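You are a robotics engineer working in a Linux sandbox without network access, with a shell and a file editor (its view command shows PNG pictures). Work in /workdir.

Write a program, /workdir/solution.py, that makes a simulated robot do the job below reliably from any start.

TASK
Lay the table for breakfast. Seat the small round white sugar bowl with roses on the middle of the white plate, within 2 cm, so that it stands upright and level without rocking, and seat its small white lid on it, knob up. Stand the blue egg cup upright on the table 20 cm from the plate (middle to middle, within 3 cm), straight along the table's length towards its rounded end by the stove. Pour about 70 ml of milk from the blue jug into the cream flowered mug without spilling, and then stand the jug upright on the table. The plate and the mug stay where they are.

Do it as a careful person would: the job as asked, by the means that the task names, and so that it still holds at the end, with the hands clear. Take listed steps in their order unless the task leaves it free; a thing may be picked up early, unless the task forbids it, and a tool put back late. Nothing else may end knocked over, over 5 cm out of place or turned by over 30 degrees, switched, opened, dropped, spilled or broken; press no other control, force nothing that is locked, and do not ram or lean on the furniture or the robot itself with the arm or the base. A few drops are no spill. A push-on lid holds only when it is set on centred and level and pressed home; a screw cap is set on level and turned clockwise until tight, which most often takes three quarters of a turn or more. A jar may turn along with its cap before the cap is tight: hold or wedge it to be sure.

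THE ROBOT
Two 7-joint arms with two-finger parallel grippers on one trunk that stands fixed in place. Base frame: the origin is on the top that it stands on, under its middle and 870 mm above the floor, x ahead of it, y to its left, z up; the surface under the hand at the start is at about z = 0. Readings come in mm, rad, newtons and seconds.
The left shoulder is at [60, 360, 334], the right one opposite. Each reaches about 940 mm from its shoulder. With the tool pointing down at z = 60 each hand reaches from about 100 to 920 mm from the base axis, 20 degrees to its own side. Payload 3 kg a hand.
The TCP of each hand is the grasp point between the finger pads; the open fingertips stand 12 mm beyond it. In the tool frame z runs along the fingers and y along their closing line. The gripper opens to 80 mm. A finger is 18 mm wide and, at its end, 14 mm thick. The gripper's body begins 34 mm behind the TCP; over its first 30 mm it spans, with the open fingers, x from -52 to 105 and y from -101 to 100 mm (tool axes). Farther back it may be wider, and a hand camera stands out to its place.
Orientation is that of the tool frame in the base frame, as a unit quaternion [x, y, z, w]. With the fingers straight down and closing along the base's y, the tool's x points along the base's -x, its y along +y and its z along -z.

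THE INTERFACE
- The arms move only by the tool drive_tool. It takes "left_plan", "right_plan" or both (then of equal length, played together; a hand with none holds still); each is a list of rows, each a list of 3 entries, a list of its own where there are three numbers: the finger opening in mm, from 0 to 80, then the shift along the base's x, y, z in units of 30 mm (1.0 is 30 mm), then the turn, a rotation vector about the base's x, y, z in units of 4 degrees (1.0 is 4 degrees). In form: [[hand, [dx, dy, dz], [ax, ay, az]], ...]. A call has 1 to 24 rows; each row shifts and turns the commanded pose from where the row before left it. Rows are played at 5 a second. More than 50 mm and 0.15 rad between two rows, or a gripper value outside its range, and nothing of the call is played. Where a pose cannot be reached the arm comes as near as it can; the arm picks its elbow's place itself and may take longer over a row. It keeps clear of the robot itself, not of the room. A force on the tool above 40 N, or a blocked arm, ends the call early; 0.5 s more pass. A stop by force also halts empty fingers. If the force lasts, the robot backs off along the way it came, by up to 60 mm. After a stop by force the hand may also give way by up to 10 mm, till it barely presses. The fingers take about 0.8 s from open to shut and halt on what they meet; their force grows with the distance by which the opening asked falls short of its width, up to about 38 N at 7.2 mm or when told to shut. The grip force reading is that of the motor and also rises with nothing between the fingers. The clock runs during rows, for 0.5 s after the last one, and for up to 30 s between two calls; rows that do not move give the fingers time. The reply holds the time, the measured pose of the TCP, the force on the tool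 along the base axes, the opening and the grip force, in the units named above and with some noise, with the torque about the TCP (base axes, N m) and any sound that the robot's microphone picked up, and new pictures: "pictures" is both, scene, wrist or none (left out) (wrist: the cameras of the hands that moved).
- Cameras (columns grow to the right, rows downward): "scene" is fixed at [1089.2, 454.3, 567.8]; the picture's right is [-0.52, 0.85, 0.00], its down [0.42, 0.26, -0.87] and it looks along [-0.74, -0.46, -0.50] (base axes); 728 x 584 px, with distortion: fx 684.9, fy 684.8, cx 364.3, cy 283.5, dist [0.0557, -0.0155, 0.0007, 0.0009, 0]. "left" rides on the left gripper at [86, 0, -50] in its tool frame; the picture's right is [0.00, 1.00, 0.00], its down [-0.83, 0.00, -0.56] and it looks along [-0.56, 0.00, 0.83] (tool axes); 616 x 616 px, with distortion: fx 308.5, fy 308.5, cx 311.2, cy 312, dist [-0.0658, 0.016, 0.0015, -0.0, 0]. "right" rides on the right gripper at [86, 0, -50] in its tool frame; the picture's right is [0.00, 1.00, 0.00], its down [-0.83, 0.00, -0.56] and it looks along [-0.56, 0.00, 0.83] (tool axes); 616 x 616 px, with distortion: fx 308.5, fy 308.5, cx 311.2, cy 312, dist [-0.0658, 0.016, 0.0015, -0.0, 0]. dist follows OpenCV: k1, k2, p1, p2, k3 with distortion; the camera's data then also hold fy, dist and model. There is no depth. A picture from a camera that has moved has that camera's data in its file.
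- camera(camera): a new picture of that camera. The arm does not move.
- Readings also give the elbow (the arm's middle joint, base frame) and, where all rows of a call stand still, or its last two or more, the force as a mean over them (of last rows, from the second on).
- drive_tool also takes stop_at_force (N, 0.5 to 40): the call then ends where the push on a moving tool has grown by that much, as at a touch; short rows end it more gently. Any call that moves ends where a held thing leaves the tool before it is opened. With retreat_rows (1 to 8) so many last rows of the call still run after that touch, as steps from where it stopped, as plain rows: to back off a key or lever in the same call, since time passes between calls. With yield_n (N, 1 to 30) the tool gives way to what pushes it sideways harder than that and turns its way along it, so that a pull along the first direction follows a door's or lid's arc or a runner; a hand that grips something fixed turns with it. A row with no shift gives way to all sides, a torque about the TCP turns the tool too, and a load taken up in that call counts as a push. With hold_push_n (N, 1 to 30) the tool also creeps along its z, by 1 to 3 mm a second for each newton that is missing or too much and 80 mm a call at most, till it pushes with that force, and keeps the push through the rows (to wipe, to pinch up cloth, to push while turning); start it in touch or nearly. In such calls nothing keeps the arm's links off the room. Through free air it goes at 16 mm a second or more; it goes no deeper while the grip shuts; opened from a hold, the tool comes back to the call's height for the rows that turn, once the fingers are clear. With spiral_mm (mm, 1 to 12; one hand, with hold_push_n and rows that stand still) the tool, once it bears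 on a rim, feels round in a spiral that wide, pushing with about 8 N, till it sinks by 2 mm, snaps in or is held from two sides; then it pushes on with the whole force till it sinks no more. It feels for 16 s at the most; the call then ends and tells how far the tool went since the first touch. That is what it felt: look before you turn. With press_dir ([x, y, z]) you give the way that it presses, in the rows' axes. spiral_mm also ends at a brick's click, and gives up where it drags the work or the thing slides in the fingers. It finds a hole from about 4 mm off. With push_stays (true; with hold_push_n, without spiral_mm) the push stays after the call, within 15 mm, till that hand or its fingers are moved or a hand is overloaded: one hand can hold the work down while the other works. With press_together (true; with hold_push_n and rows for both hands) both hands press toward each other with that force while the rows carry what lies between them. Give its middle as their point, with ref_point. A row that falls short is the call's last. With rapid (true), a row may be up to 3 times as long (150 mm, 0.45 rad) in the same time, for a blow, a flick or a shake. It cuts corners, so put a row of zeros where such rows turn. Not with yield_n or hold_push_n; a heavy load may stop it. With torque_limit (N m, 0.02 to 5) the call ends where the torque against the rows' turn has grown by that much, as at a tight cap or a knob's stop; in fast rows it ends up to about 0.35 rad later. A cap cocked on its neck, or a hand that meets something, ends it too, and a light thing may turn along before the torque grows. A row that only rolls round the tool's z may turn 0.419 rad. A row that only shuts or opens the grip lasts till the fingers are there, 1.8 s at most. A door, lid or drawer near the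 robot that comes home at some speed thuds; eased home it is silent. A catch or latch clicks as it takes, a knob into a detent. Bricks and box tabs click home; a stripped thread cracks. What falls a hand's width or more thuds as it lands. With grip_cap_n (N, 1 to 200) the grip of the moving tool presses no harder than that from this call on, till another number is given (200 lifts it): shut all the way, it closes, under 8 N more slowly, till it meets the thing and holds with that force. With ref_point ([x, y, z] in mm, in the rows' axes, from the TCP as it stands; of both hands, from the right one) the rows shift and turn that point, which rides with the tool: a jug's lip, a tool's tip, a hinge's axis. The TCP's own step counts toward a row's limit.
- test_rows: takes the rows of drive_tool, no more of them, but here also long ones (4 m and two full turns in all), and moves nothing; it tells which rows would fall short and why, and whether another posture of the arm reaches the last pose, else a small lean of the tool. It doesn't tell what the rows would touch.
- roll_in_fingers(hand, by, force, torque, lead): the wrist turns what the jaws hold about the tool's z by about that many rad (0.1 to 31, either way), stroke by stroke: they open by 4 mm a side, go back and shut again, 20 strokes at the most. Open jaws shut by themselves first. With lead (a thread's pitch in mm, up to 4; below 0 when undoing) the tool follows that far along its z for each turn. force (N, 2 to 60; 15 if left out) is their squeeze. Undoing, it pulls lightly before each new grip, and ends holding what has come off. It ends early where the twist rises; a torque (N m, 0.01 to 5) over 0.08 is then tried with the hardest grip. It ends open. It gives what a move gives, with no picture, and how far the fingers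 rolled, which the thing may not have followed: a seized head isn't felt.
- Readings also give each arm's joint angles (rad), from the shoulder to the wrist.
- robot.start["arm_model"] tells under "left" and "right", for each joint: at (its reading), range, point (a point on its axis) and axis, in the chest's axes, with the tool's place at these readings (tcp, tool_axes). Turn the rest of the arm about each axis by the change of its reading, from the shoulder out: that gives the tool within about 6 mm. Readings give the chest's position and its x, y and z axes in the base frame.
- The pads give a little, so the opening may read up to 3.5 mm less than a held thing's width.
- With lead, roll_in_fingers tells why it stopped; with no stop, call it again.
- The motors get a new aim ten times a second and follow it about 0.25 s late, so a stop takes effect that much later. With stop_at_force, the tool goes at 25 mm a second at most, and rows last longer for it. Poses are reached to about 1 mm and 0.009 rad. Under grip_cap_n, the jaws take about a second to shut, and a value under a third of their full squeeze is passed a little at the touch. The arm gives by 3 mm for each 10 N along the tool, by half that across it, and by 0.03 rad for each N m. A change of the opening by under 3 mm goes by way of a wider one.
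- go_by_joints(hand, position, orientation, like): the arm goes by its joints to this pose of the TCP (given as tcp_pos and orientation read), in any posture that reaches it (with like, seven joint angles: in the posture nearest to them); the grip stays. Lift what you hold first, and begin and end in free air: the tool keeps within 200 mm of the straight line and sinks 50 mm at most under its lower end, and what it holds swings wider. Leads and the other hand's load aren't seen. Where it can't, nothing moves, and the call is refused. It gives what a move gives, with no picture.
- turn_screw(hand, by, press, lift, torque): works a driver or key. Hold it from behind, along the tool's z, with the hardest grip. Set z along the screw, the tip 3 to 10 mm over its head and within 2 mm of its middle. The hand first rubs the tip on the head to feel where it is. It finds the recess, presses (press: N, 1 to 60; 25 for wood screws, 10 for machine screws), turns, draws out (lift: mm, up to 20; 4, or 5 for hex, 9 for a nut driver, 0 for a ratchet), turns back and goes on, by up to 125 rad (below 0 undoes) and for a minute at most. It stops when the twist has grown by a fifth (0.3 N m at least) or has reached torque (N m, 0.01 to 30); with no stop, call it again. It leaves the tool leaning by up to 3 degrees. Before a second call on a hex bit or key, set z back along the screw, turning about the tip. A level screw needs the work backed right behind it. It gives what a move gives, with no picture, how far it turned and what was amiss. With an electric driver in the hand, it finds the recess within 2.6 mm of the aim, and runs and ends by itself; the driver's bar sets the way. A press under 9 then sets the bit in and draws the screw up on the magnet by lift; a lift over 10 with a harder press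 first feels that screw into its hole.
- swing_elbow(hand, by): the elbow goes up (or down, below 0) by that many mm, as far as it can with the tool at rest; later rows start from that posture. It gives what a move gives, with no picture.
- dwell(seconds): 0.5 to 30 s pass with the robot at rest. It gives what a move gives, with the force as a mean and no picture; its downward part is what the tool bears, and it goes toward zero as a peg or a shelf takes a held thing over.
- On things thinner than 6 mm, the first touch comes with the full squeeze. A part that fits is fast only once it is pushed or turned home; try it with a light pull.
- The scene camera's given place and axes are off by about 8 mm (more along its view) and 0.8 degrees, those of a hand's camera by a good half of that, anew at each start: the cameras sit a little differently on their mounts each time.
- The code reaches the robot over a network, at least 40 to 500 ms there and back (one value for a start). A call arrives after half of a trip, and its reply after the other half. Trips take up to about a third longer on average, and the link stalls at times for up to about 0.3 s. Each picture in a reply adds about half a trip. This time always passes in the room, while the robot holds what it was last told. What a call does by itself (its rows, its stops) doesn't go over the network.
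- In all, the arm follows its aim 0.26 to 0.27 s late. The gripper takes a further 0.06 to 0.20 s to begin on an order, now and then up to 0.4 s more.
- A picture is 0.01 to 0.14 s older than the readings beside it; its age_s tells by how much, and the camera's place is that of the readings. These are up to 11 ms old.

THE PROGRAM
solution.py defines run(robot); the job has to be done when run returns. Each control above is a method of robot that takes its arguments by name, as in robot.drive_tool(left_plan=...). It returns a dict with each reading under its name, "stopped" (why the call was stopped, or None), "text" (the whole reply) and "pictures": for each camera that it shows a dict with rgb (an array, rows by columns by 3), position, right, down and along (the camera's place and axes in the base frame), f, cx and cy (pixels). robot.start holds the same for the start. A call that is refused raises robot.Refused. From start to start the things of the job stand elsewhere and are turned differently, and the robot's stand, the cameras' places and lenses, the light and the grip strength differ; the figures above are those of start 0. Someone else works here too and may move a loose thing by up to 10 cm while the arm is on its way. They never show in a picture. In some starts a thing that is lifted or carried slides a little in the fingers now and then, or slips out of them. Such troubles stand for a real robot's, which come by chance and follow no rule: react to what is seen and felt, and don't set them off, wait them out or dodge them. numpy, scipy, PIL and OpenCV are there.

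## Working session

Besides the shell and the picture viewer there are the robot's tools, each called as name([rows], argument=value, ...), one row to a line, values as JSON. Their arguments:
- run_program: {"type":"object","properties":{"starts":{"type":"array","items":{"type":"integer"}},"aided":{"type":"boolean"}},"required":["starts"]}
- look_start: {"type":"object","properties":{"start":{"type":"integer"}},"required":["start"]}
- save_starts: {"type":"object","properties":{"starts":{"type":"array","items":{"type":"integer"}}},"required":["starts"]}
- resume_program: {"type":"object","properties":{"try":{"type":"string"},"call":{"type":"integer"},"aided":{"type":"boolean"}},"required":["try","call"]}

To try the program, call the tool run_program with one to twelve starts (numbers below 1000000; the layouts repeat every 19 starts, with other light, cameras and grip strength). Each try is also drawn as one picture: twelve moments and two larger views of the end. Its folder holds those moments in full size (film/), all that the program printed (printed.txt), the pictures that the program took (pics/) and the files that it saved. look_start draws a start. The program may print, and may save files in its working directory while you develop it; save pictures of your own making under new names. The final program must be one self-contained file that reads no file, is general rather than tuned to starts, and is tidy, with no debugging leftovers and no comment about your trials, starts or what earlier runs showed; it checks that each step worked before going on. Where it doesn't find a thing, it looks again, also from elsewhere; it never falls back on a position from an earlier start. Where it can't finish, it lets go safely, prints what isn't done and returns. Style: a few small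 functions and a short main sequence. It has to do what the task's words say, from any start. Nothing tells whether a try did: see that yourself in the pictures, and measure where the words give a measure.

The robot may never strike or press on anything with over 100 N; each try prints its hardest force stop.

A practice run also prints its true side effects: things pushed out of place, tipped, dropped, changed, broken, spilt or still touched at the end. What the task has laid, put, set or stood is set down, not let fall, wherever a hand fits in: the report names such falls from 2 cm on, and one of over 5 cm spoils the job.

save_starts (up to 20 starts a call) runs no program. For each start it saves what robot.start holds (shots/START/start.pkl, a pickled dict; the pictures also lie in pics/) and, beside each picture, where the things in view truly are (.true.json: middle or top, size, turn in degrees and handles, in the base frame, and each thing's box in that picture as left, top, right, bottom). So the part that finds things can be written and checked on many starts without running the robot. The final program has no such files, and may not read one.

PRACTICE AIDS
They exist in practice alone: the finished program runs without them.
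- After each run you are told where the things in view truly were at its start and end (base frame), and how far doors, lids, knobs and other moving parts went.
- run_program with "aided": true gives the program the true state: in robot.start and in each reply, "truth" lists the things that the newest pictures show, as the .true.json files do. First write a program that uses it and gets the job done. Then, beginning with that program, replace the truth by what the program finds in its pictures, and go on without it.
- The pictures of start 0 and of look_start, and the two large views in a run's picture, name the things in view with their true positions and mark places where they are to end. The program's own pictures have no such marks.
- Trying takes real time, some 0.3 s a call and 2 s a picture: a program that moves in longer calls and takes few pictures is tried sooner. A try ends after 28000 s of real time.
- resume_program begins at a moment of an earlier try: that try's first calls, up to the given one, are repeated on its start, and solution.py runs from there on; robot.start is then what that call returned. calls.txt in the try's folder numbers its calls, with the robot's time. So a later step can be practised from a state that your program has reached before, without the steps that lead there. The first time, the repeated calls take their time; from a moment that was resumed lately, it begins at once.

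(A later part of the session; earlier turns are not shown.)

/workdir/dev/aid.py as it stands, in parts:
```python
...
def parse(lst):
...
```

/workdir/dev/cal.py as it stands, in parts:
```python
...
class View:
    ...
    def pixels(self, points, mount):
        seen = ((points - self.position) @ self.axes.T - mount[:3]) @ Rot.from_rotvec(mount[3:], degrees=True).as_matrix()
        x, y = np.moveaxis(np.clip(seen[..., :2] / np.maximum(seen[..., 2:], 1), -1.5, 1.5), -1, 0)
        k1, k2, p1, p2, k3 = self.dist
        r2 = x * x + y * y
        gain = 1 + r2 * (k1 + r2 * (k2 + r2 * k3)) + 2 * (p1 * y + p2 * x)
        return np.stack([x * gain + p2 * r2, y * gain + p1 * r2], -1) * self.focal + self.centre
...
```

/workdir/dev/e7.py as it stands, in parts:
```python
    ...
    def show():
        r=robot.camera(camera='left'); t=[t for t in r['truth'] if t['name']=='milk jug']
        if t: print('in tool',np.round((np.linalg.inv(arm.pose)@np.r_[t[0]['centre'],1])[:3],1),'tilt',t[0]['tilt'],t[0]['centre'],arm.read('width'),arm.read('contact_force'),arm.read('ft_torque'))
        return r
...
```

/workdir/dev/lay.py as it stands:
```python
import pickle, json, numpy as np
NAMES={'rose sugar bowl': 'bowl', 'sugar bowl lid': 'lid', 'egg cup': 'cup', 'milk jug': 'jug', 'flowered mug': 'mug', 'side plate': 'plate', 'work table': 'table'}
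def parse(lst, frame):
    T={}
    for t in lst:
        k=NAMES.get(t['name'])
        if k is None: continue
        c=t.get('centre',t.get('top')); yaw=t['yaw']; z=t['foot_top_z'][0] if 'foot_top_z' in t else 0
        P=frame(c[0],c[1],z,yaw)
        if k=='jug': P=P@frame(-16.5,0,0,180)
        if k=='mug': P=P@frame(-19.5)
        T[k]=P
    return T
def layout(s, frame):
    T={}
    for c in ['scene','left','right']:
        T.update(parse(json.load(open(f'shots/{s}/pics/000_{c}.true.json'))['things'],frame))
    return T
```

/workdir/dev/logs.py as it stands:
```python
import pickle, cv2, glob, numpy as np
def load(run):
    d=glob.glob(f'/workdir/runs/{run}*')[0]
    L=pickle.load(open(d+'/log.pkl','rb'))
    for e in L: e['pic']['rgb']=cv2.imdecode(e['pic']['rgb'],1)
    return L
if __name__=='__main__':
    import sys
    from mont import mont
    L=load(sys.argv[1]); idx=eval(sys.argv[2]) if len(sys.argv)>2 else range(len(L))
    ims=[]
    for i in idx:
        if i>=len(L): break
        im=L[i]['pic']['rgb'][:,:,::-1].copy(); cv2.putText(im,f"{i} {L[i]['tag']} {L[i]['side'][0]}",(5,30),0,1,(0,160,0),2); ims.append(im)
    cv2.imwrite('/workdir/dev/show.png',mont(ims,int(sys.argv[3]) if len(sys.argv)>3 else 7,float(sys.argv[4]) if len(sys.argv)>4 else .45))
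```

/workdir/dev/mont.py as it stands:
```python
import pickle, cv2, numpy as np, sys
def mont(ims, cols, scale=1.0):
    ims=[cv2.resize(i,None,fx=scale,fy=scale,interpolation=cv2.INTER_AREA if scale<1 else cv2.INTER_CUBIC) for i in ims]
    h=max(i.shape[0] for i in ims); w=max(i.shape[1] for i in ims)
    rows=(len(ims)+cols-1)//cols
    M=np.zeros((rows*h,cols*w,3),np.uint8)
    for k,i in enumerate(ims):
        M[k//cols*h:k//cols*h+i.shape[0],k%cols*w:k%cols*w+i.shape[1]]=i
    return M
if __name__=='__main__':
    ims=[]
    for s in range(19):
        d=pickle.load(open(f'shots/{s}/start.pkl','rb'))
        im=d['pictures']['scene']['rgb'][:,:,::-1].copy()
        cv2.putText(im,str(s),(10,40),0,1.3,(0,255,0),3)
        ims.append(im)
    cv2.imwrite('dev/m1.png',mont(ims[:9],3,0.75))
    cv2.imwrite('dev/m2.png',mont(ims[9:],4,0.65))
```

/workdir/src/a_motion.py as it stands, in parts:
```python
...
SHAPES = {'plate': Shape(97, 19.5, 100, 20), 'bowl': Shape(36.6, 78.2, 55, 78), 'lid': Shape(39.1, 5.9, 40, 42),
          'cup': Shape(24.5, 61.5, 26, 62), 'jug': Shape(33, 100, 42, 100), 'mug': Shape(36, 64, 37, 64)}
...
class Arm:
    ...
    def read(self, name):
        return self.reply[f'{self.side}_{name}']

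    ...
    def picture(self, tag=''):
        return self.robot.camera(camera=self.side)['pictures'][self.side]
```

View /workdir/dev/show.png

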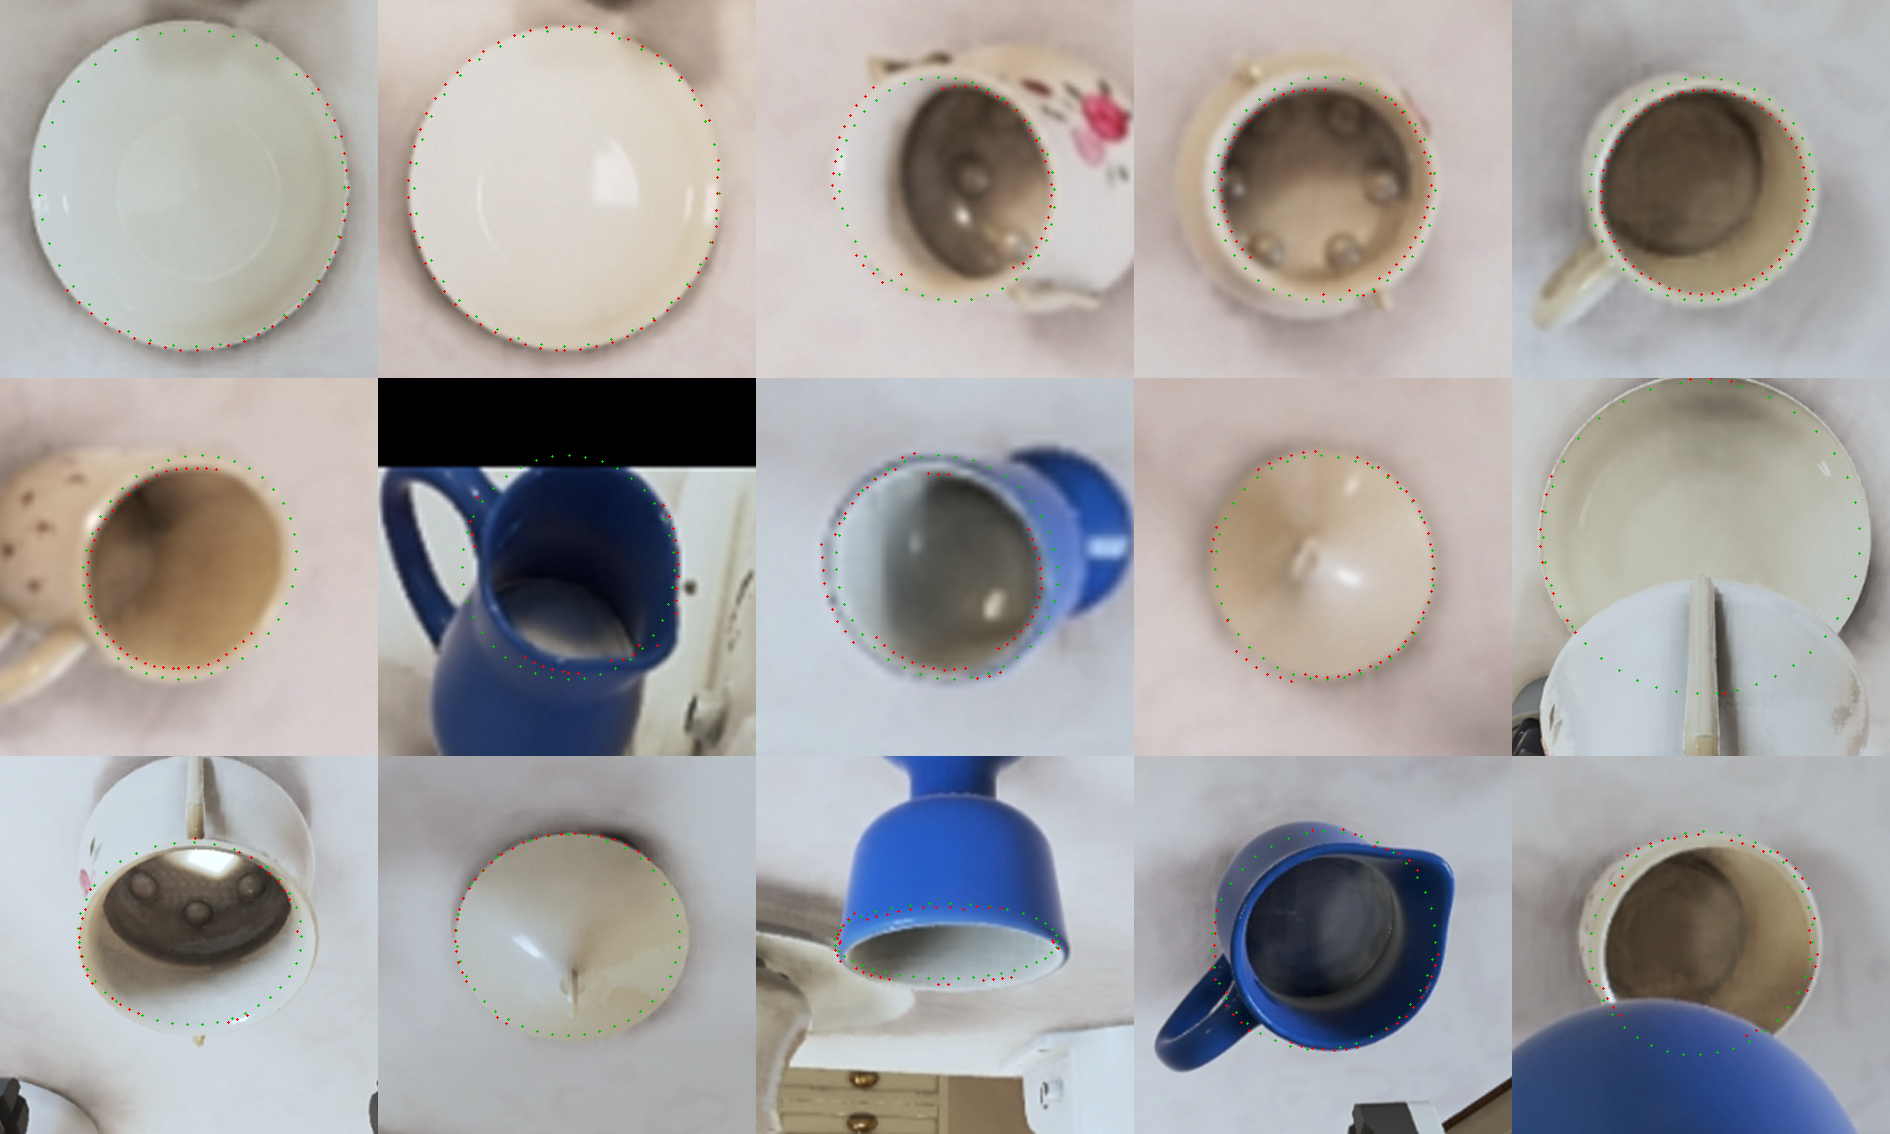

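```bash
cd /workdir; cat > dev/v2.py <<'E'
import sys; sys.path.insert(0,'dev')
from v1 import *
ims=[]
for run,i in [('021_start33',2),('021_start33',6),('021_start21',3),('021_start29',4),('021_start25',1),('021_start23',5)]:
    L=load(run); e=L[i]; im=e['pic']['rgb'][:,:,::-1]
    print(run,i,e['pic']['f'],e['pic']['rgb'].shape,e['width'],(np.linalg.inv(e['pose'])@np.r_[e['pic']['position'],1]).round(1))
    g=np.clip(255*(im[380:560,40:230]/255.)**.7,0,255).astype(np.uint8)
    ims.append(cv2.resize(g,None,fx=3,fy=3,interpolation=cv2.INTER_CUBIC))
cv2.imwrite('dev/show.png',mont(ims,3,.9))
E
python dev/v2.py
```

```text
021_start33 2 308.5 (616, 616, 3) 79.8 [ 85.6  -0.2 -51.    1. ]
021_start33 6 308.5 (616, 616, 3) 79.8 [ 86.5   0.6 -50.6   1. ]
021_start21 3 308.5 (616, 616, 3) 80.1 [ 85.9   0.7 -49.8   1. ]
021_start29 4 308.5 (616, 616, 3) 80.2 [ 86.4  -0.1 -49.9   1. ]
021_start25 1 308.5 (616, 616, 3) 79.9 [ 86.5  -0.8 -50.5   1. ]
021_start23 5 308.5 (616, 616, 3) 79.8 [ 85.8  -1.2 -50.2   1. ]
```

View /workdir/dev/show.png

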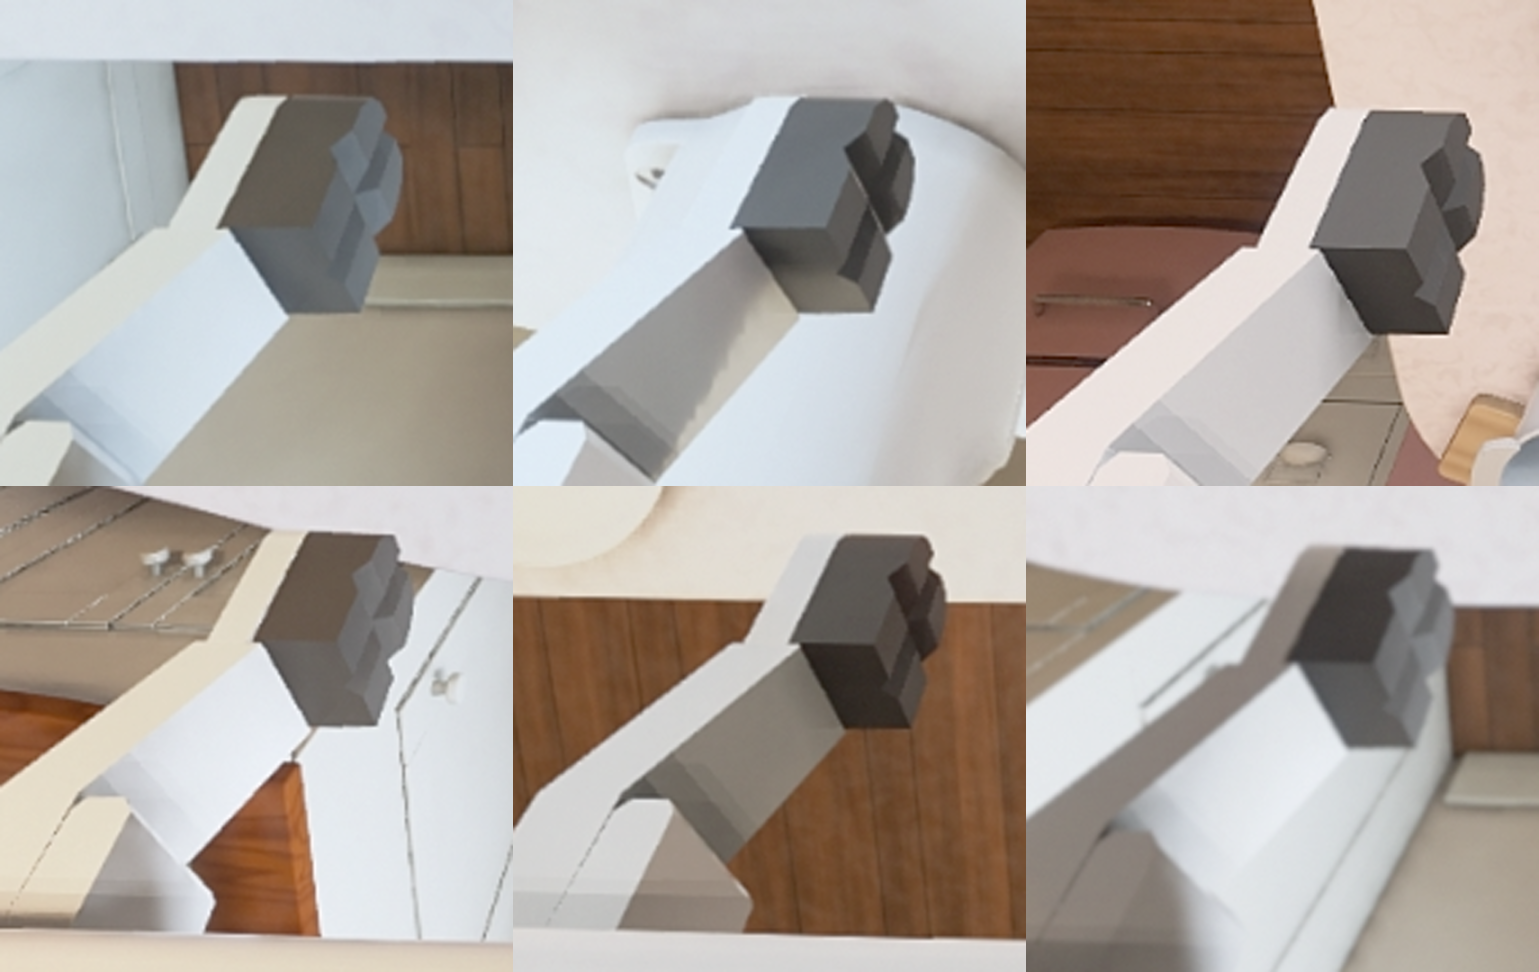

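```bash
cd /workdir
cat > dev/core.py <<'E'
def edges(image):
    """The edges in a colour picture: their strength, at twice the angle of the direction across them."""
    image = cv2.GaussianBlur(image, (0, 0), 0.8)
    slopes = (cv2.Sobel(image, -1, 1, 0) + 1j * cv2.Sobel(image, -1, 0, 1)) / 8
    doubled = (slopes ** 2).mean(2) / ((abs(slopes) ** 2).mean(2) + 0.01 ** 2) ** 0.8
    return np.dstack([doubled.real, doubled.imag]).astype(np.float32) * 2.5


def sample(image, pixels):
    """The picture's values at the pixels, 0 outside it."""
    flat = pixels.reshape(-1, pixels.shape[-2], 2).astype(np.float32)
    parts = [cv2.remap(image, part, None, cv2.INTER_LINEAR) for part in np.array_split(flat, len(flat) // 30000 + 1)]
    return np.concatenate(parts).reshape(*pixels.shape[:-1], -1)


class View:
    """A picture from a hand's camera, which sits off its given place by a shift along its own axes."""

    def __init__(self, picture, shift):
        self.colours = np.log(picture['rgb'] + np.float32(20))
        self.edges = edges(self.colours)
        self.axes = np.array([picture[key] for key in ('right', 'down', 'along')])
        self.position, self.dist = picture['position'] + shift @ self.axes, picture['dist']
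        self.focal, self.centre = picture['f'] + 0j, picture['cx'] + 1j * picture['cy']

    def project(self, points):
        """The points' pixels as complex numbers, and the pixels per mm there."""
        right, down, depth = np.moveaxis((points - self.position) @ self.axes.T, -1, 0)
        depth = np.maximum(depth, np.hypot(right, down) / 1.8 + 1)
        x, y, (k1, k2, p1, p2, k3) = right / depth, down / depth, self.dist
        r2 = x * x + y * y
        gain = 1 + r2 * (k1 + r2 * (k2 + r2 * k3)) + 2 * (p1 * y + p2 * x)
        return self.centre + self.focal * ((x + 1j * y) * gain + (p2 + 1j * p1) * r2), self.focal.real / depth

    def support(self, outline, poses):
        """For each pose, how well edges in the picture follow each piece of an outline."""
        ends, beside = outline
        (first, scale), (last, _) = (self.project(placed(end, poses)) for end in ends)
        across = (last - first) * 1j / (abs(last - first) + 1e-6)
        middle = (first + last) / 2 + across * beside * scale
        found = sample(self.edges, np.stack([middle.real, middle.imag], -1))
        return found[..., 0] * (across ** 2).real + found[..., 1] * (across ** 2).imag


def placed(balls, poses):
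    return balls[:, :3] @ poses[:, :3, :3].transpose(0, 2, 1) + poses[:, None, :3, 3]


def outline(*tubes):
    """Short pieces along lines (corners, offsets) whose edges lie so far to their sides, as their two ends and offset."""
    pieces = []
    for corners, offsets in tubes:
        corners = np.array(corners, float)
        marks = np.r_[0, np.cumsum(np.linalg.norm(np.diff(corners, axis=0), axis=1))]
        points = np.transpose([np.interp(np.linspace(0, marks[-1], int(marks[-1] / 3) + 2), marks, axis) for axis in corners.T])
        pieces += [(first, last, offset) for offset in offsets for first, last in zip(points, points[1:])]
    first, last, beside = (np.array(part) for part in zip(*pieces))
    return (first, last), beside


def circle(radius, z):
    angles = np.linspace(0, 2 * np.pi, 121)
    return np.c_[radius * np.cos(angles), radius * np.sin(angles), z + 0 * angles]


def shifts(*spans):
    """Poses shifted over a grid of values for x, y and z."""
    grid = np.stack(np.meshgrid(*spans, indexing='ij'), -1).reshape(-1, 3)
    poses = np.tile(np.eye(4), (len(grid), 1, 1))
    poses[:, :3, 3] = grid
    return poses
E
cat > dev/pad.py <<'E'
import sys,glob,pickle,json,time; sys.path.insert(0,'dev')
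exec(open('src/a_motion.py').read()+open('dev/core.py').read())
from logs import load
from lay import parse
from scipy.optimize import minimize
np.set_printoptions(precision=2,suppress=True,linewidth=200)
RUNS=['019_start7']+[f'021_start{s}' for s in (33,36,21,29,23,25)]
A=np.array([[0,1,0],[-0.83,0,-0.56],[-0.56,0,0.83]],float)
def pads(w,g):
    yo,yb,yi,zb,xf,zt=g; T=[]
    for s in (1,-1):
        h=w/2
        T+=[([(9,s*(h+yi+1),zt),(9,s*(h+yo-1),zt)],[0]),([(9,s*(h+yo),zt-1),(9,s*(h+yo),zb+.5)],[0]),([(8,s*(h+yb),zb),(xf+1,s*(h+yb),zb)],[0]),([(xf,s*(h+yb-.5),zb),(xf,s*(h+yi),zb)],[0]),([(9,s*(h+yi),zb),(9,s*(h+yo),zb)],[0])]
    return outline(*T)
def tool(pic):
    ax=np.array([pic[k] for k in ('right','down','along')]); P=np.eye(4); P[:3,:3]=ax.T@A0; P[:3,3]=pic['position']-P[:3,:3]@C0; return P
d=pickle.load(open('shots/0/start.pkl','rb')); p=d['pictures']['left']; R=Rot.from_quat(d['left_orientation']).as_matrix()
A0=np.array([p[k] for k in ('right','down','along')])@R; C0=R.T@(np.array(p['position'])-d['left_tcp_pos'])
def calib(V,W,g,start=None):
    def sc(S):
        tot=0
        for v,w in zip(V,W):
            P=np.tile(tool(v.pic),(len(S),1,1)); P[:,:3,3]-=S@v.axes; tot=tot+v.support(pads(w,g),P).mean(1)
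        return tot/len(V)
    best=np.zeros(3) if start is None else start
    for step,n in (((.7,20),) if start is None else ())+((.25,4),(.08,4)):
        r=np.arange(-n,n+1)*step; S=best+shifts(r,r,r*1.8)[:,:3,3]; s=sc(S); best=S[s.argmax()]
    return best,s.max()
def views(E):
    V=[View(e['pic'],np.zeros(3)) for e in E]
    for v,e in zip(V,E): v.pic=e['pic']
    return V
if __name__=='__main__':
    print(A0,C0); g=np.array([10.5,9.5,1,-5,-9,12]); D=[]
    for run in RUNS:
        L=load(run)
        for side in ('left','right'):
            E=[e for e in L if e['side']==side and e['width']>79][:3]; t=time.time(); s,q=calib(views(E),[80]*3,g)
            F=[e for e in L if e['side']==side and e['tag'] in('lid','jug') and 20<e['width']<40][:2]
            print(run,side,s,round(q,2),round(time.time()-t,1),[e['width'] for e in F])
            if F: D.append((views(E+F),[80]*3+[round(e['width']/12)*12 for e in F],s))
    for it in range(3):
        def f(x):
            tot=0
            for k,(V,W,s) in enumerate(D):
                for v,w in zip(V,W):
                    P=tool(v.pic); P[:3,3]-=(s+x[5:8])@v.axes; tot+=v.support(pads(w,np.r_[x[:5],12]),P[None]).mean()
            return -tot
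        x=minimize(f,np.r_[g[:5],0,0,0],method='Powell',options=dict(xtol=.02,ftol=1e-3)).x; g[:5]=x[:5]
        D=[(V,W,calib(V,W,g,s+x[5:8])[0]) for V,W,s in D]; print(g,x[5:],f(np.r_[g[:5],0,0,0])/sum(len(d[0]) for d in D))
E
time python dev/pad.py
```

```text
[[ 0.    1.    0.  ]
 [-0.83  0.   -0.56]
 [-0.56  0.    0.83]] [ 86.5  -0.5 -50.8]
019_start7 left [ 1.65 -0.95 -9.11] 1.1 4.3 []
019_start7 right [-2.88  2.44  4.09] 1.19 4.2 [36.1, 35.1]
021_start33 left [ 1.48 -2.18  1.26] 0.95 4.1 [38.1, 35.4]
021_start33 right [ 3.83  1.93 -3.64] 1.15 4.9 []
021_start36 left [ -3.67  -2.47 -11.2 ] 1.21 4.4 []
021_start36 right [  0.08  -6.46 -11.03] 1.09 4.3 []
021_start21 left [ 1.23  2.3  -0.59] 1.03 4.2 [23.8]
021_start21 right [-7.08 -2.52  4.59] 1.21 4.2 [35.8, 35.7]
021_start29 left [ 6.13  4.28 -1.4 ] 1.11 4.4 [35.3, 24.1]
021_start29 right [ 3.42  1.2  -8.37] 1.14 4.6 [35.4, 35.9]
021_start23 left [-4.03  1.65 -5.69] 1.07 4.8 [23.6]
021_start23 right [ 0.    0.33 -4.45] 1.03 5.1 [36.4, 35.9]
021_start25 left [ 0.95  0.79 -8.82] 1.19 4.4 [36.0, 35.8]
021_start25 right [ 3.05 -2.1  -4.23] 1.13 4.8 [36.3]
[ 9.59  8.1   7.58 -4.5  -8.25 12.  ] [0.04 0.19 2.12] -1.2875749791105497
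[ 9.57  8.11  7.72 -4.5  -8.34 12.  ] [-0.  0. -0.] -1.290488562439617
[ 9.56  8.11  7.75 -4.5  -8.34 12.  ] [0. 0. 0.] -1.2907153540471532
real	2m15.107s
user	1m59.359s
sys	0m16.885s
```

```bash
cd /workdir; python - <<'E'
import pickle,numpy as np
from scipy.spatial.transform import Rotation as Rot
np.set_printoptions(precision=2,suppress=True,linewidth=200)
C=[];An=[]
for s in range(19):
    d=pickle.load(open(f'shots/{s}/start.pkl','rb'))
    for side in ('left','right'):
        p=d['pictures'][side]; R=Rot.from_quat(d[side+'_orientation']).as_matrix()
        C.append(R.T@(np.array(p['position'])-d[side+'_tcp_pos'])); ax=np.array([p[k] for k in ('right','down','along')])@R; An.append(ax.ravel())
        if s<2: print(d[side+'_orientation'],d[side+'_tcp_pos'],{k:v for k,v in p.items() if k!='rgb'})
C=np.array(C); print(C.mean(0),C.std(0)); np.set_printoptions(precision=4); print(np.mean(An,0),np.std(An,0))
print({(p['f'],p['fy'],p['rgb'].shape) for s in range(19) for k,p in pickle.load(open(f'shots/{s}/start.pkl','rb'))['pictures'].items() if k!='scene'})
E
```

```text
[0.0, 1.0, 0.0, 0.0] [558.1, 43.4, 343.5] {'position': array([471.6,  42.9, 394.3]), 'right': array([-0.,  1., -0.]), 'down': array([0.83, 0.  , 0.56]), 'along': array([ 0.56,  0.  , -0.83]), 'f': 308.5, 'cx': 311.2, 'cy': 312.0, 'fy': 308.5, 'dist': array([-0.07,  0.02,  0.  , -0.  ,  0.  ]), 'model': 'radial', 'age_s': 0.098}
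[0.0, 1.0, 0.0, 0.0] [405.7, -438.5, 364.5] {'position': array([ 319.1, -438.3,  414.5]), 'right': array([-0.,  1., -0.]), 'down': array([0.83, 0.  , 0.56]), 'along': array([ 0.56, -0.  , -0.83]), 'f': 308.5, 'cx': 311.2, 'cy': 312.0, 'fy': 308.5, 'dist': array([-0.07,  0.02,  0.  , -0.  ,  0.  ]), 'model': 'radial', 'age_s': 0.087}
[0.0, 1.0, 0.0, 0.0] [483.0, 45.6, 375.7] {'position': array([397.3,  45.1, 426.5]), 'right': array([-0.,  1., -0.]), 'down': array([0.83, 0.  , 0.56]), 'along': array([ 0.56, -0.  , -0.83]), 'f': 308.5, 'cx': 311.2, 'cy': 312.0, 'fy': 308.5, 'dist': array([-0.07,  0.02,  0.  , -0.  ,  0.  ]), 'model': 'radial', 'age_s': 0.107}
[0.0, 1.0, 0.0, 0.0] [437.3, -315.0, 381.4] {'position': array([ 350.8, -315.4,  431.1]), 'right': array([-0.,  1., -0.]), 'down': array([0.83, 0.  , 0.56]), 'along': array([ 0.56, -0.  , -0.83]), 'f': 308.5, 'cx': 311.2, 'cy': 312.0, 'fy': 308.5, 'dist': array([-0.07,  0.02,  0.  , -0.  ,  0.  ]), 'model': 'radial', 'age_s': 0.097}
[ 86.12   0.15 -50.13] [0.55 0.45 0.74]
[-0.0002  1.     -0.0001 -0.827  -0.0002 -0.5622 -0.5622 -0.      0.827 ] [0.001  0.     0.0009 0.0005 0.0011 0.0008 0.0008 0.0007 0.0005]
{(308.5, 308.5, (616, 616, 3))}
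```

```bash
cd /workdir; python - <<'E'
s=open('dev/pad.py').read()
a=s.index('def pads'); b=s.index('def tool')
s=s[:a]+'''def pads(w,g):
    yo,yb,xn,zb,zt=g; T=[]
    for s in (1,-1):
        h=w/2
        T+=[([(xn,s*(h+2),zt),(xn,s*(h+8),zt)],[0]),([(xn,s*(h+yo),10),(xn,s*(h+yo),-4)],[0]),([(7,s*(h+yb),zb),(-7,s*(h+yb),zb)],[0]),([(-xn,s*(h+7.5),zb),(-xn,s*(h+1),zb)],[0]),([(xn,s*(h+1),zb),(xn,s*(h+9),zb)],[0])]
    return outline(*T)
'''+s[b:]
s=s.replace("A0=np.array([p[k] for k in ('right','down','along')])@R; C0=R.T@(np.array(p['position'])-d['left_tcp_pos'])","A0=np.array([[0,1,0],[-.827,0,-.5622],[-.5622,0,.827]]); C0=np.array([86.1,0,-50.1])")
s=s.replace("g=np.array([10.5,9.5,1,-5,-9,12])","g=np.array([9.6,8.1,8.7,-4.7,12])").replace("np.r_[x[:5],12]","np.r_[x[:4],12]").replace("x[5:8]","x[4:7]").replace("np.r_[g[:5],0,0,0]","np.r_[g[:4],0,0,0]").replace("g[:5]=x[:5]","g[:4]=x[:4]").replace("x[5:]","x[4:]").replace("range(3):\n        def","range(2):\n        def")
s=s.replace("            if F: D.append","            S[run,side]=s\n            if F: D.append").replace("D=[]","D=[]; S={}")+"    pickle.dump(S,open('dev/shifts.pkl','wb'))\n"
open('dev/pad.py','w').write(s)
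E
time python dev/pad.py | tail -17
```

```text
 [-0.56  0.    0.83]] [ 86.1   0.  -50.1]
019_start7 left [ 1.23 -0.45 -7.56] 1.09 3.8 []
019_start7 right [-3.17  3.06  5.2 ] 1.1 3.7 [36.1, 35.1]
021_start33 left [ 1.03 -1.4   2.52] 0.98 4.1 [38.1, 35.4]
021_start33 right [ 3.34  2.72 -2.21] 1.17 3.5 []
021_start36 left [-3.95 -1.57 -9.58] 1.15 3.5 []
021_start36 right [-0.37 -5.57 -9.58] 1.08 3.5 []
021_start21 left [0.87 3.05 0.95] 1.05 3.4 [23.8]
021_start21 right [-7.25 -1.65  5.85] 1.13 3.5 [35.8, 35.7]
021_start29 left [5.6 4.9 0. ] 1.08 3.9 [35.3, 24.1]
021_start29 right [ 2.97  1.93 -6.75] 1.14 3.4 [35.4, 35.9]
021_start23 left [-4.29  2.38 -4.09] 1.07 3.4 [23.6]
021_start23 right [-0.33  1.15 -3.11] 1.0 3.2 [36.4, 35.9]
021_start25 left [ 0.45  1.64 -7.27] 1.17 3.6 [36.0, 35.8]
021_start25 right [ 2.55 -1.4  -2.97] 1.11 3.4 [36.3]
[10.12  8.84  8.75 -3.78 12.  ] [ 0.01 -1.09 -0.52] -1.2239848800527147
[ 9.53  8.47  8.83 -3.14 12.  ] [0.01 0.2  1.34] -1.2702119819609343
real	1m45.961s
user	1m34.168s
sys	0m12.928s
```

```bash
cd /workdir; cat > dev/v3.py <<'E'
import sys; sys.path.insert(0,'dev')
from pad import *
from mont import mont
def draw(pic,v,O,P,k,box=None,half=None):
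    (f,sc),(l,_)=(v.project(placed(e,P[None])) for e in O[0]); m=((f+l)/2+(l-f)*1j/abs(l-f)*O[1]*sc)[0]
    c=box if box is not None else (m.real.min()+m.real.max())/2+1j*(m.imag.min()+m.imag.max())/2
    half=half or max(np.ptp(m.real),np.ptp(m.imag))*.6; z=k/half/2
    im=cv2.warpAffine(pic['rgb'][:,:,::-1],np.array([[z,0,z*(half-c.real)],[0,z,z*(half-c.imag)]]),(k,k),flags=cv2.INTER_CUBIC)
    for p in (m-c+half*(1+1j))*z: cv2.circle(im,(int(round(p.real)),int(round(p.imag))),1,(0,200,0),-1)
    return im
if __name__=='__main__':
  S=pickle.load(open('dev/shifts.pkl','rb')); ims=[]
  for g in ([9.6,8.1,8.7,-4.7,12],[9.53,8.47,8.83,-3.14,12]):
   for run,i in [('021_start33',6),('021_start21',3),('021_start25',1)]:
    L=load(run); e=L[i]; V=views([e]); s,q=calib(V,[80],g,S[run,e['side']]); s,q=calib(V,[80],g,s); P=tool(e['pic']); P[:3,3]-=s@V[0].axes; print(s,q)
    ims.append(draw(e['pic'],V[0],pads(80,g),P,450,V[0].project(placed(np.array([[0,-45,3.]]),P[None]))[0][0,0],60))
  cv2.imwrite('dev/show.png',mont(ims,3,1))
E
python dev/v3.py
```

```text
[ 1.03 -1.4   2.52] 1.0214806953042814
[-7.25 -1.65  5.85] 1.2569942291777763
[ 0.53  1.56 -7.42] 1.1580638793139062
[ 1.12 -1.83  3.56] 0.9578598204790412
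[-7.33 -2.57  6.89] 1.5405485768833744
[ 0.53  0.72 -6.23] 1.4685964795843196
```

View /workdir/dev/show.png

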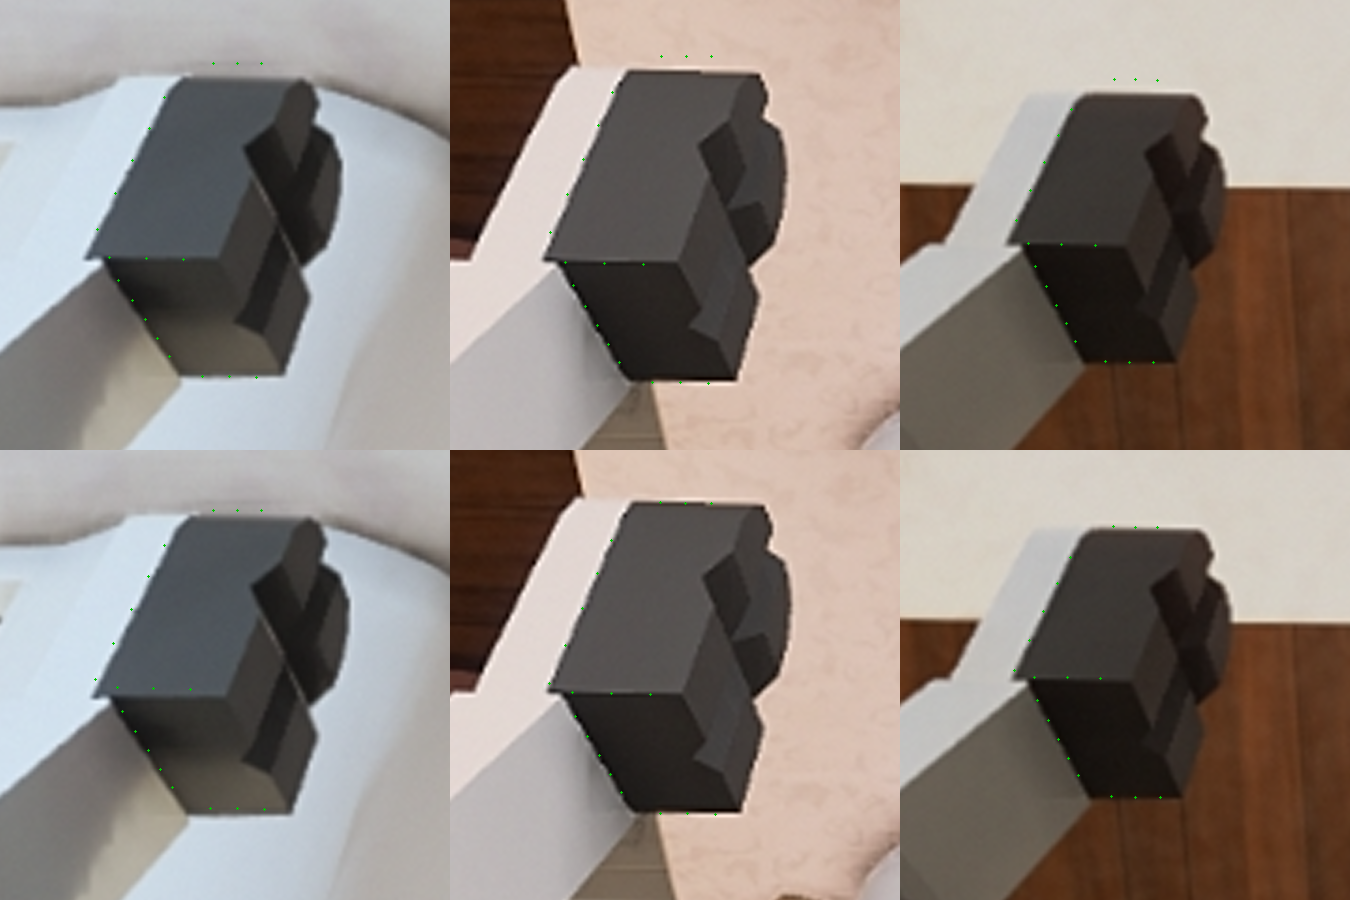

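```bash
cd /workdir; cat > dev/v4.py <<'E'
import sys; sys.path.insert(0,'dev')
from v3 import *
G=[9.53,8.47,8.83,-4.9,10.2]
if __name__=='__main__':
  S={}; C={'bowl':[],'mug':[],'jug':[]}
  for run in RUNS:
    L=load(run)
    for side in ('left','right'):
        S[run,side]=calib(views([e for e in L if e['side']==side and e['width']>79][:3]),[80]*3,G)[0]
    for i,e in enumerate(L):
        T=parse(e['pic']['truth'],frame); v=View(e['pic'],S[run,e['side']])
        for k in C:
            if k in T and T[k][2,3]<8 and (k!='bowl' or T.get('lid',np.eye(4))[2,3]<50):
                c=(np.linalg.inv(T[k])@np.r_[v.position,1])[:3]-(0,0,50); u=v.project(T[k][None,:3,3]+(0,0,50))[0][0]
                if 50<u.real<566 and 50<u.imag<400: C[k].append((abs(c[1])/np.linalg.norm(c)**1.7,run,i))
  pickle.dump(S,open('dev/shifts.pkl','wb')); ims=[]
  for k in C:
    seen=[]
    for _,run,i in sorted(C[k])[::-1]:
        if run in seen or len(seen)==3: continue
        seen.append(run); e=load(run)[i]; v=View(e['pic'],S[run,e['side']]); P=parse(e['pic']['truth'],frame)[k]
        X,Z=np.meshgrid(np.arange(-85,85,.33),np.arange(110,-5,-.33)); u=v.project((np.stack([X,0*X,Z,1+0*X],-1)@P.T)[...,:3])[0]
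        im=cv2.remap(e['pic']['rgb'][:,:,::-1],u.real.astype('f'),u.imag.astype('f'),cv2.INTER_CUBIC).copy()
        for x in range(-80,81,10):
            for z in range(0,101,10): cv2.circle(im,(int((x+85)/.33),int((110-z)/.33)),2 if x%50==0 or z%50==0 else 1,(0,160,0),-1)
        ims.append(im)
  cv2.imwrite('dev/show.png',np.vstack([np.hstack(ims[i:i+3]) for i in (0,3,6)]))
E
time python dev/v4.py
```

```text
real	1m29.191s
user	1m14.051s
sys	0m16.430s
```

View /workdir/dev/show.png

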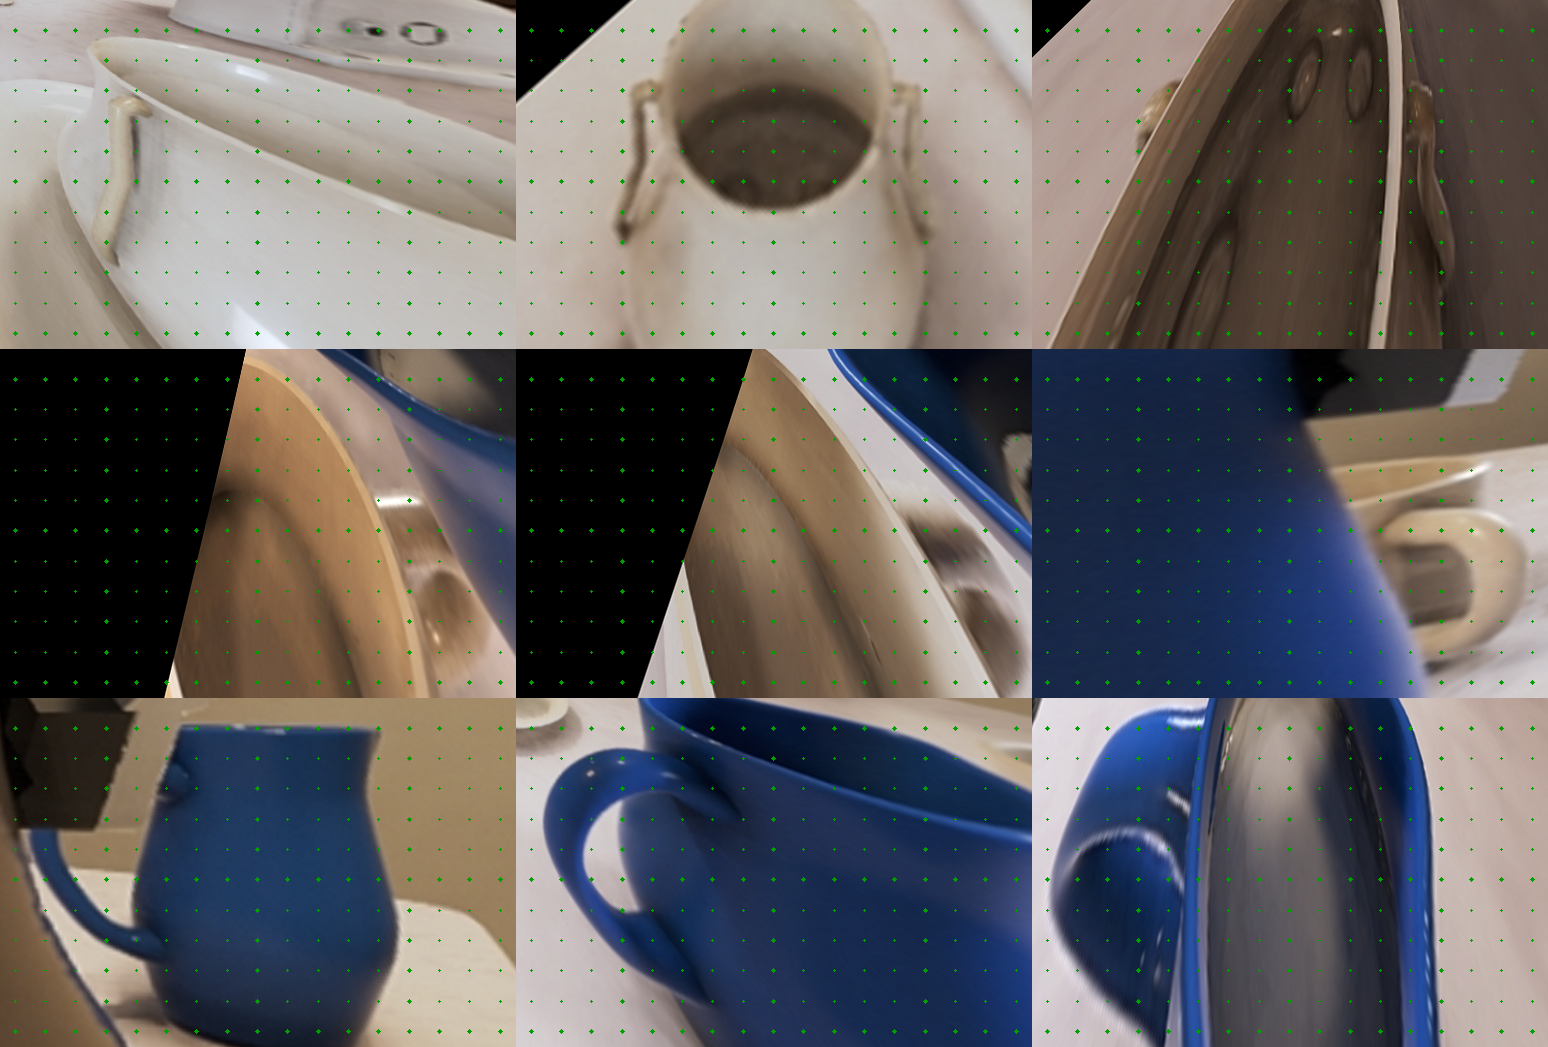

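```bash
cd /workdir
cat > dev/geo.py <<'E'
import sys; sys.path.insert(0,'dev')
from v4 import *
def spout(R,z,L,w):
    c=circle(R,z); a=np.degrees(np.arctan2(c[:,1],c[:,0])); c[:,:2]*=(1+L/R*np.exp(-(a/w)**2))[:,None]; return c
def hand(pts,sg=1): return [(sg*x,0,z) for x,z in pts]
BH=[(39,77),(45,77),(43,52),(50,33)]; MH=[(38,52),(55,52),(66,46),(69,33),(63,19),(50,12)]; JH=[(35,85),(48,87.5),(62,82),(71,65),(66,47),(52,31),(40,27)]
rim=lambda p:[(circle(p[0],p[1]),(p[2],-p[2]))]; belly=lambda p:[(circle(p[0],p[1]),(p[2],))]; one=lambda p:[(circle(p[0],p[1]),(0,))]
PARTS={'plate':[(one,[100,19])],'lid':[(one,[40,5])],
 'bowl':[(rim,[36.5,77,1.3]),(belly,[24,27,22]),(lambda p:[(np.add(hand(BH,s),(s*p[0],0,p[1])),(p[2],-p[2])) for s in(1,-1)],[0,0,2.8])],
 'mug':[(rim,[34.3,63,1.7]),(one,[33,4]),(lambda p:[(np.add(hand(MH),(p[0],0,p[1])),(p[2],-p[2]))],[0,0,5.5])],
 'cup':[(rim,[24,61,1.1]),(belly,[9,42,14]),(one,[17,3])],
 'jug':[(lambda p:[(spout(p[0],p[1],p[3],p[4]),(p[2],-p[2]))],[30.5,99,1.5,9.5,20]),(belly,[8,42,29.5]),(lambda p:[(np.add(hand(JH,-1),(p[0],0,p[1])),(p[2],-p[2]))],[0,0,5.5])]}
if __name__=='__main__':
  S=pickle.load(open('dev/shifts.pkl','rb')); name=sys.argv[1]; D=[]
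  for run in RUNS:
    n=0
    for i,e in enumerate(load(run)):
        T=parse(e['pic']['truth'],frame)
        if name not in T or not(e['tag']==name or i<6 or (name=='plate' and e['tag'] in('bowl','lid'))): continue
        if name=='bowl' and T.get('lid',np.eye(4))[2,3]>50 and T['lid'][2,3]<90: continue
        if run=='021_start29' and i>31 or n>9: continue
        v=View(e['pic'],S[run,e['side']]); v.colours=None; u=v.project(T[name][None,:3,3]+(0,0,SHAPES[name].rim_z))[0][0]
        if 50<u.real<566 and 50<u.imag<430: D.append([v,T[name],T[name],i>5]); n+=1
  parts=PARTS[name]; r=np.arange(-12,13)
  for it in range(3):
    O=outline(*sum((f(p) for f,p in parts),[]))
    for d in D:
        P=shifts(r*(.25 if d[3] else .6),r*(.25 if d[3] else .6),[0])@d[1]; d[2]=P[d[0].support(O,P).mean(1).argmax()]
    for k,(f,p) in enumerate(parts):
        sc=lambda x:-np.mean([v.support(outline(*f(x)),P[None]).mean()*(1+c) for v,_,P,c in D])
        x=minimize(sc,p,method='Nelder-Mead',options=dict(xatol=.05,fatol=1e-3,initial_simplex=np.r_[[p],p+np.eye(len(p))*1.2])).x; parts[k]=(f,x)
        if it==2: print(name,k,x,round(-sc(x),2))
  for c in (0,1):
    E=np.array([(P[:3,3]-T[:3,3])@np.c_[v.axes[0],np.cross(v.axes[0],(0,0,1))] for v,T,P,cl in D if cl==c])
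    if len(E): print('  close' if c else '  survey',len(E),'mean',E.mean(0),'sd',E.std(0))
E
(for n in bowl mug lid; do python dev/geo.py $n; done > /tmp/a.txt & for n in jug cup plate; do python dev/geo.py $n; done > /tmp/b.txt; wait); cat /tmp/a.txt /tmp/b.txt
```

```text
bowl 0 [37.42 78.76  0.02] 1.1
bowl 1 [28.63 22.11 21.12] 0.72
bowl 2 [ 1.02 -2.68  2.55] 0.39
  survey 19 mean [-1.99 -1.1 ] sd [2.1  2.33]
  close 19 mean [-0.11 -0.21] sd [0.85 1.09]
mug 0 [32.86 62.31 -0.  ] 1.16
mug 1 [34.43  7.38] 0.66
mug 2 [-0.66  0.04  5.64] 0.32
  survey 24 mean [-1.77  0.09] sd [2.57 2.35]
  close 4 mean [-0.73 -0.45] sd [0.43 0.95]
lid 0 [39.97  5.01] 0.76
  survey 22 mean [-2.54 -0.65] sd [2.78 2.64]
  close 14 mean [-0.26 -0.73] sd [0.7  0.55]
jug 0 [ 29.53 100.08   0.     7.84  19.75] 1.72
jug 1 [ 8.   33.31 29.18] 0.94
jug 2 [-0.82  0.32  5.96] 1.33
  survey 16 mean [-1.23 -1.59] sd [2.84 2.92]
  close 16 mean [ 0.11 -0.06] sd [1.21 1.53]
cup 0 [22.98 61.71 -0.01] 1.3
cup 1 [ 8.79 42.68 15.  ] 0.82
cup 2 [20.87 -0.61] 0.9
  survey 24 mean [-0.97 -0.9 ] sd [2.73 2.41]
  close 12 mean [-0.16 -0.14] sd [0.59 0.99]
plate 0 [99.86 19.28] 0.96
  survey 22 mean [-1.17 -0.54] sd [2.23 1.91]
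  close 25 mean [-0.52 -0.29] sd [1.01 1.02]
```

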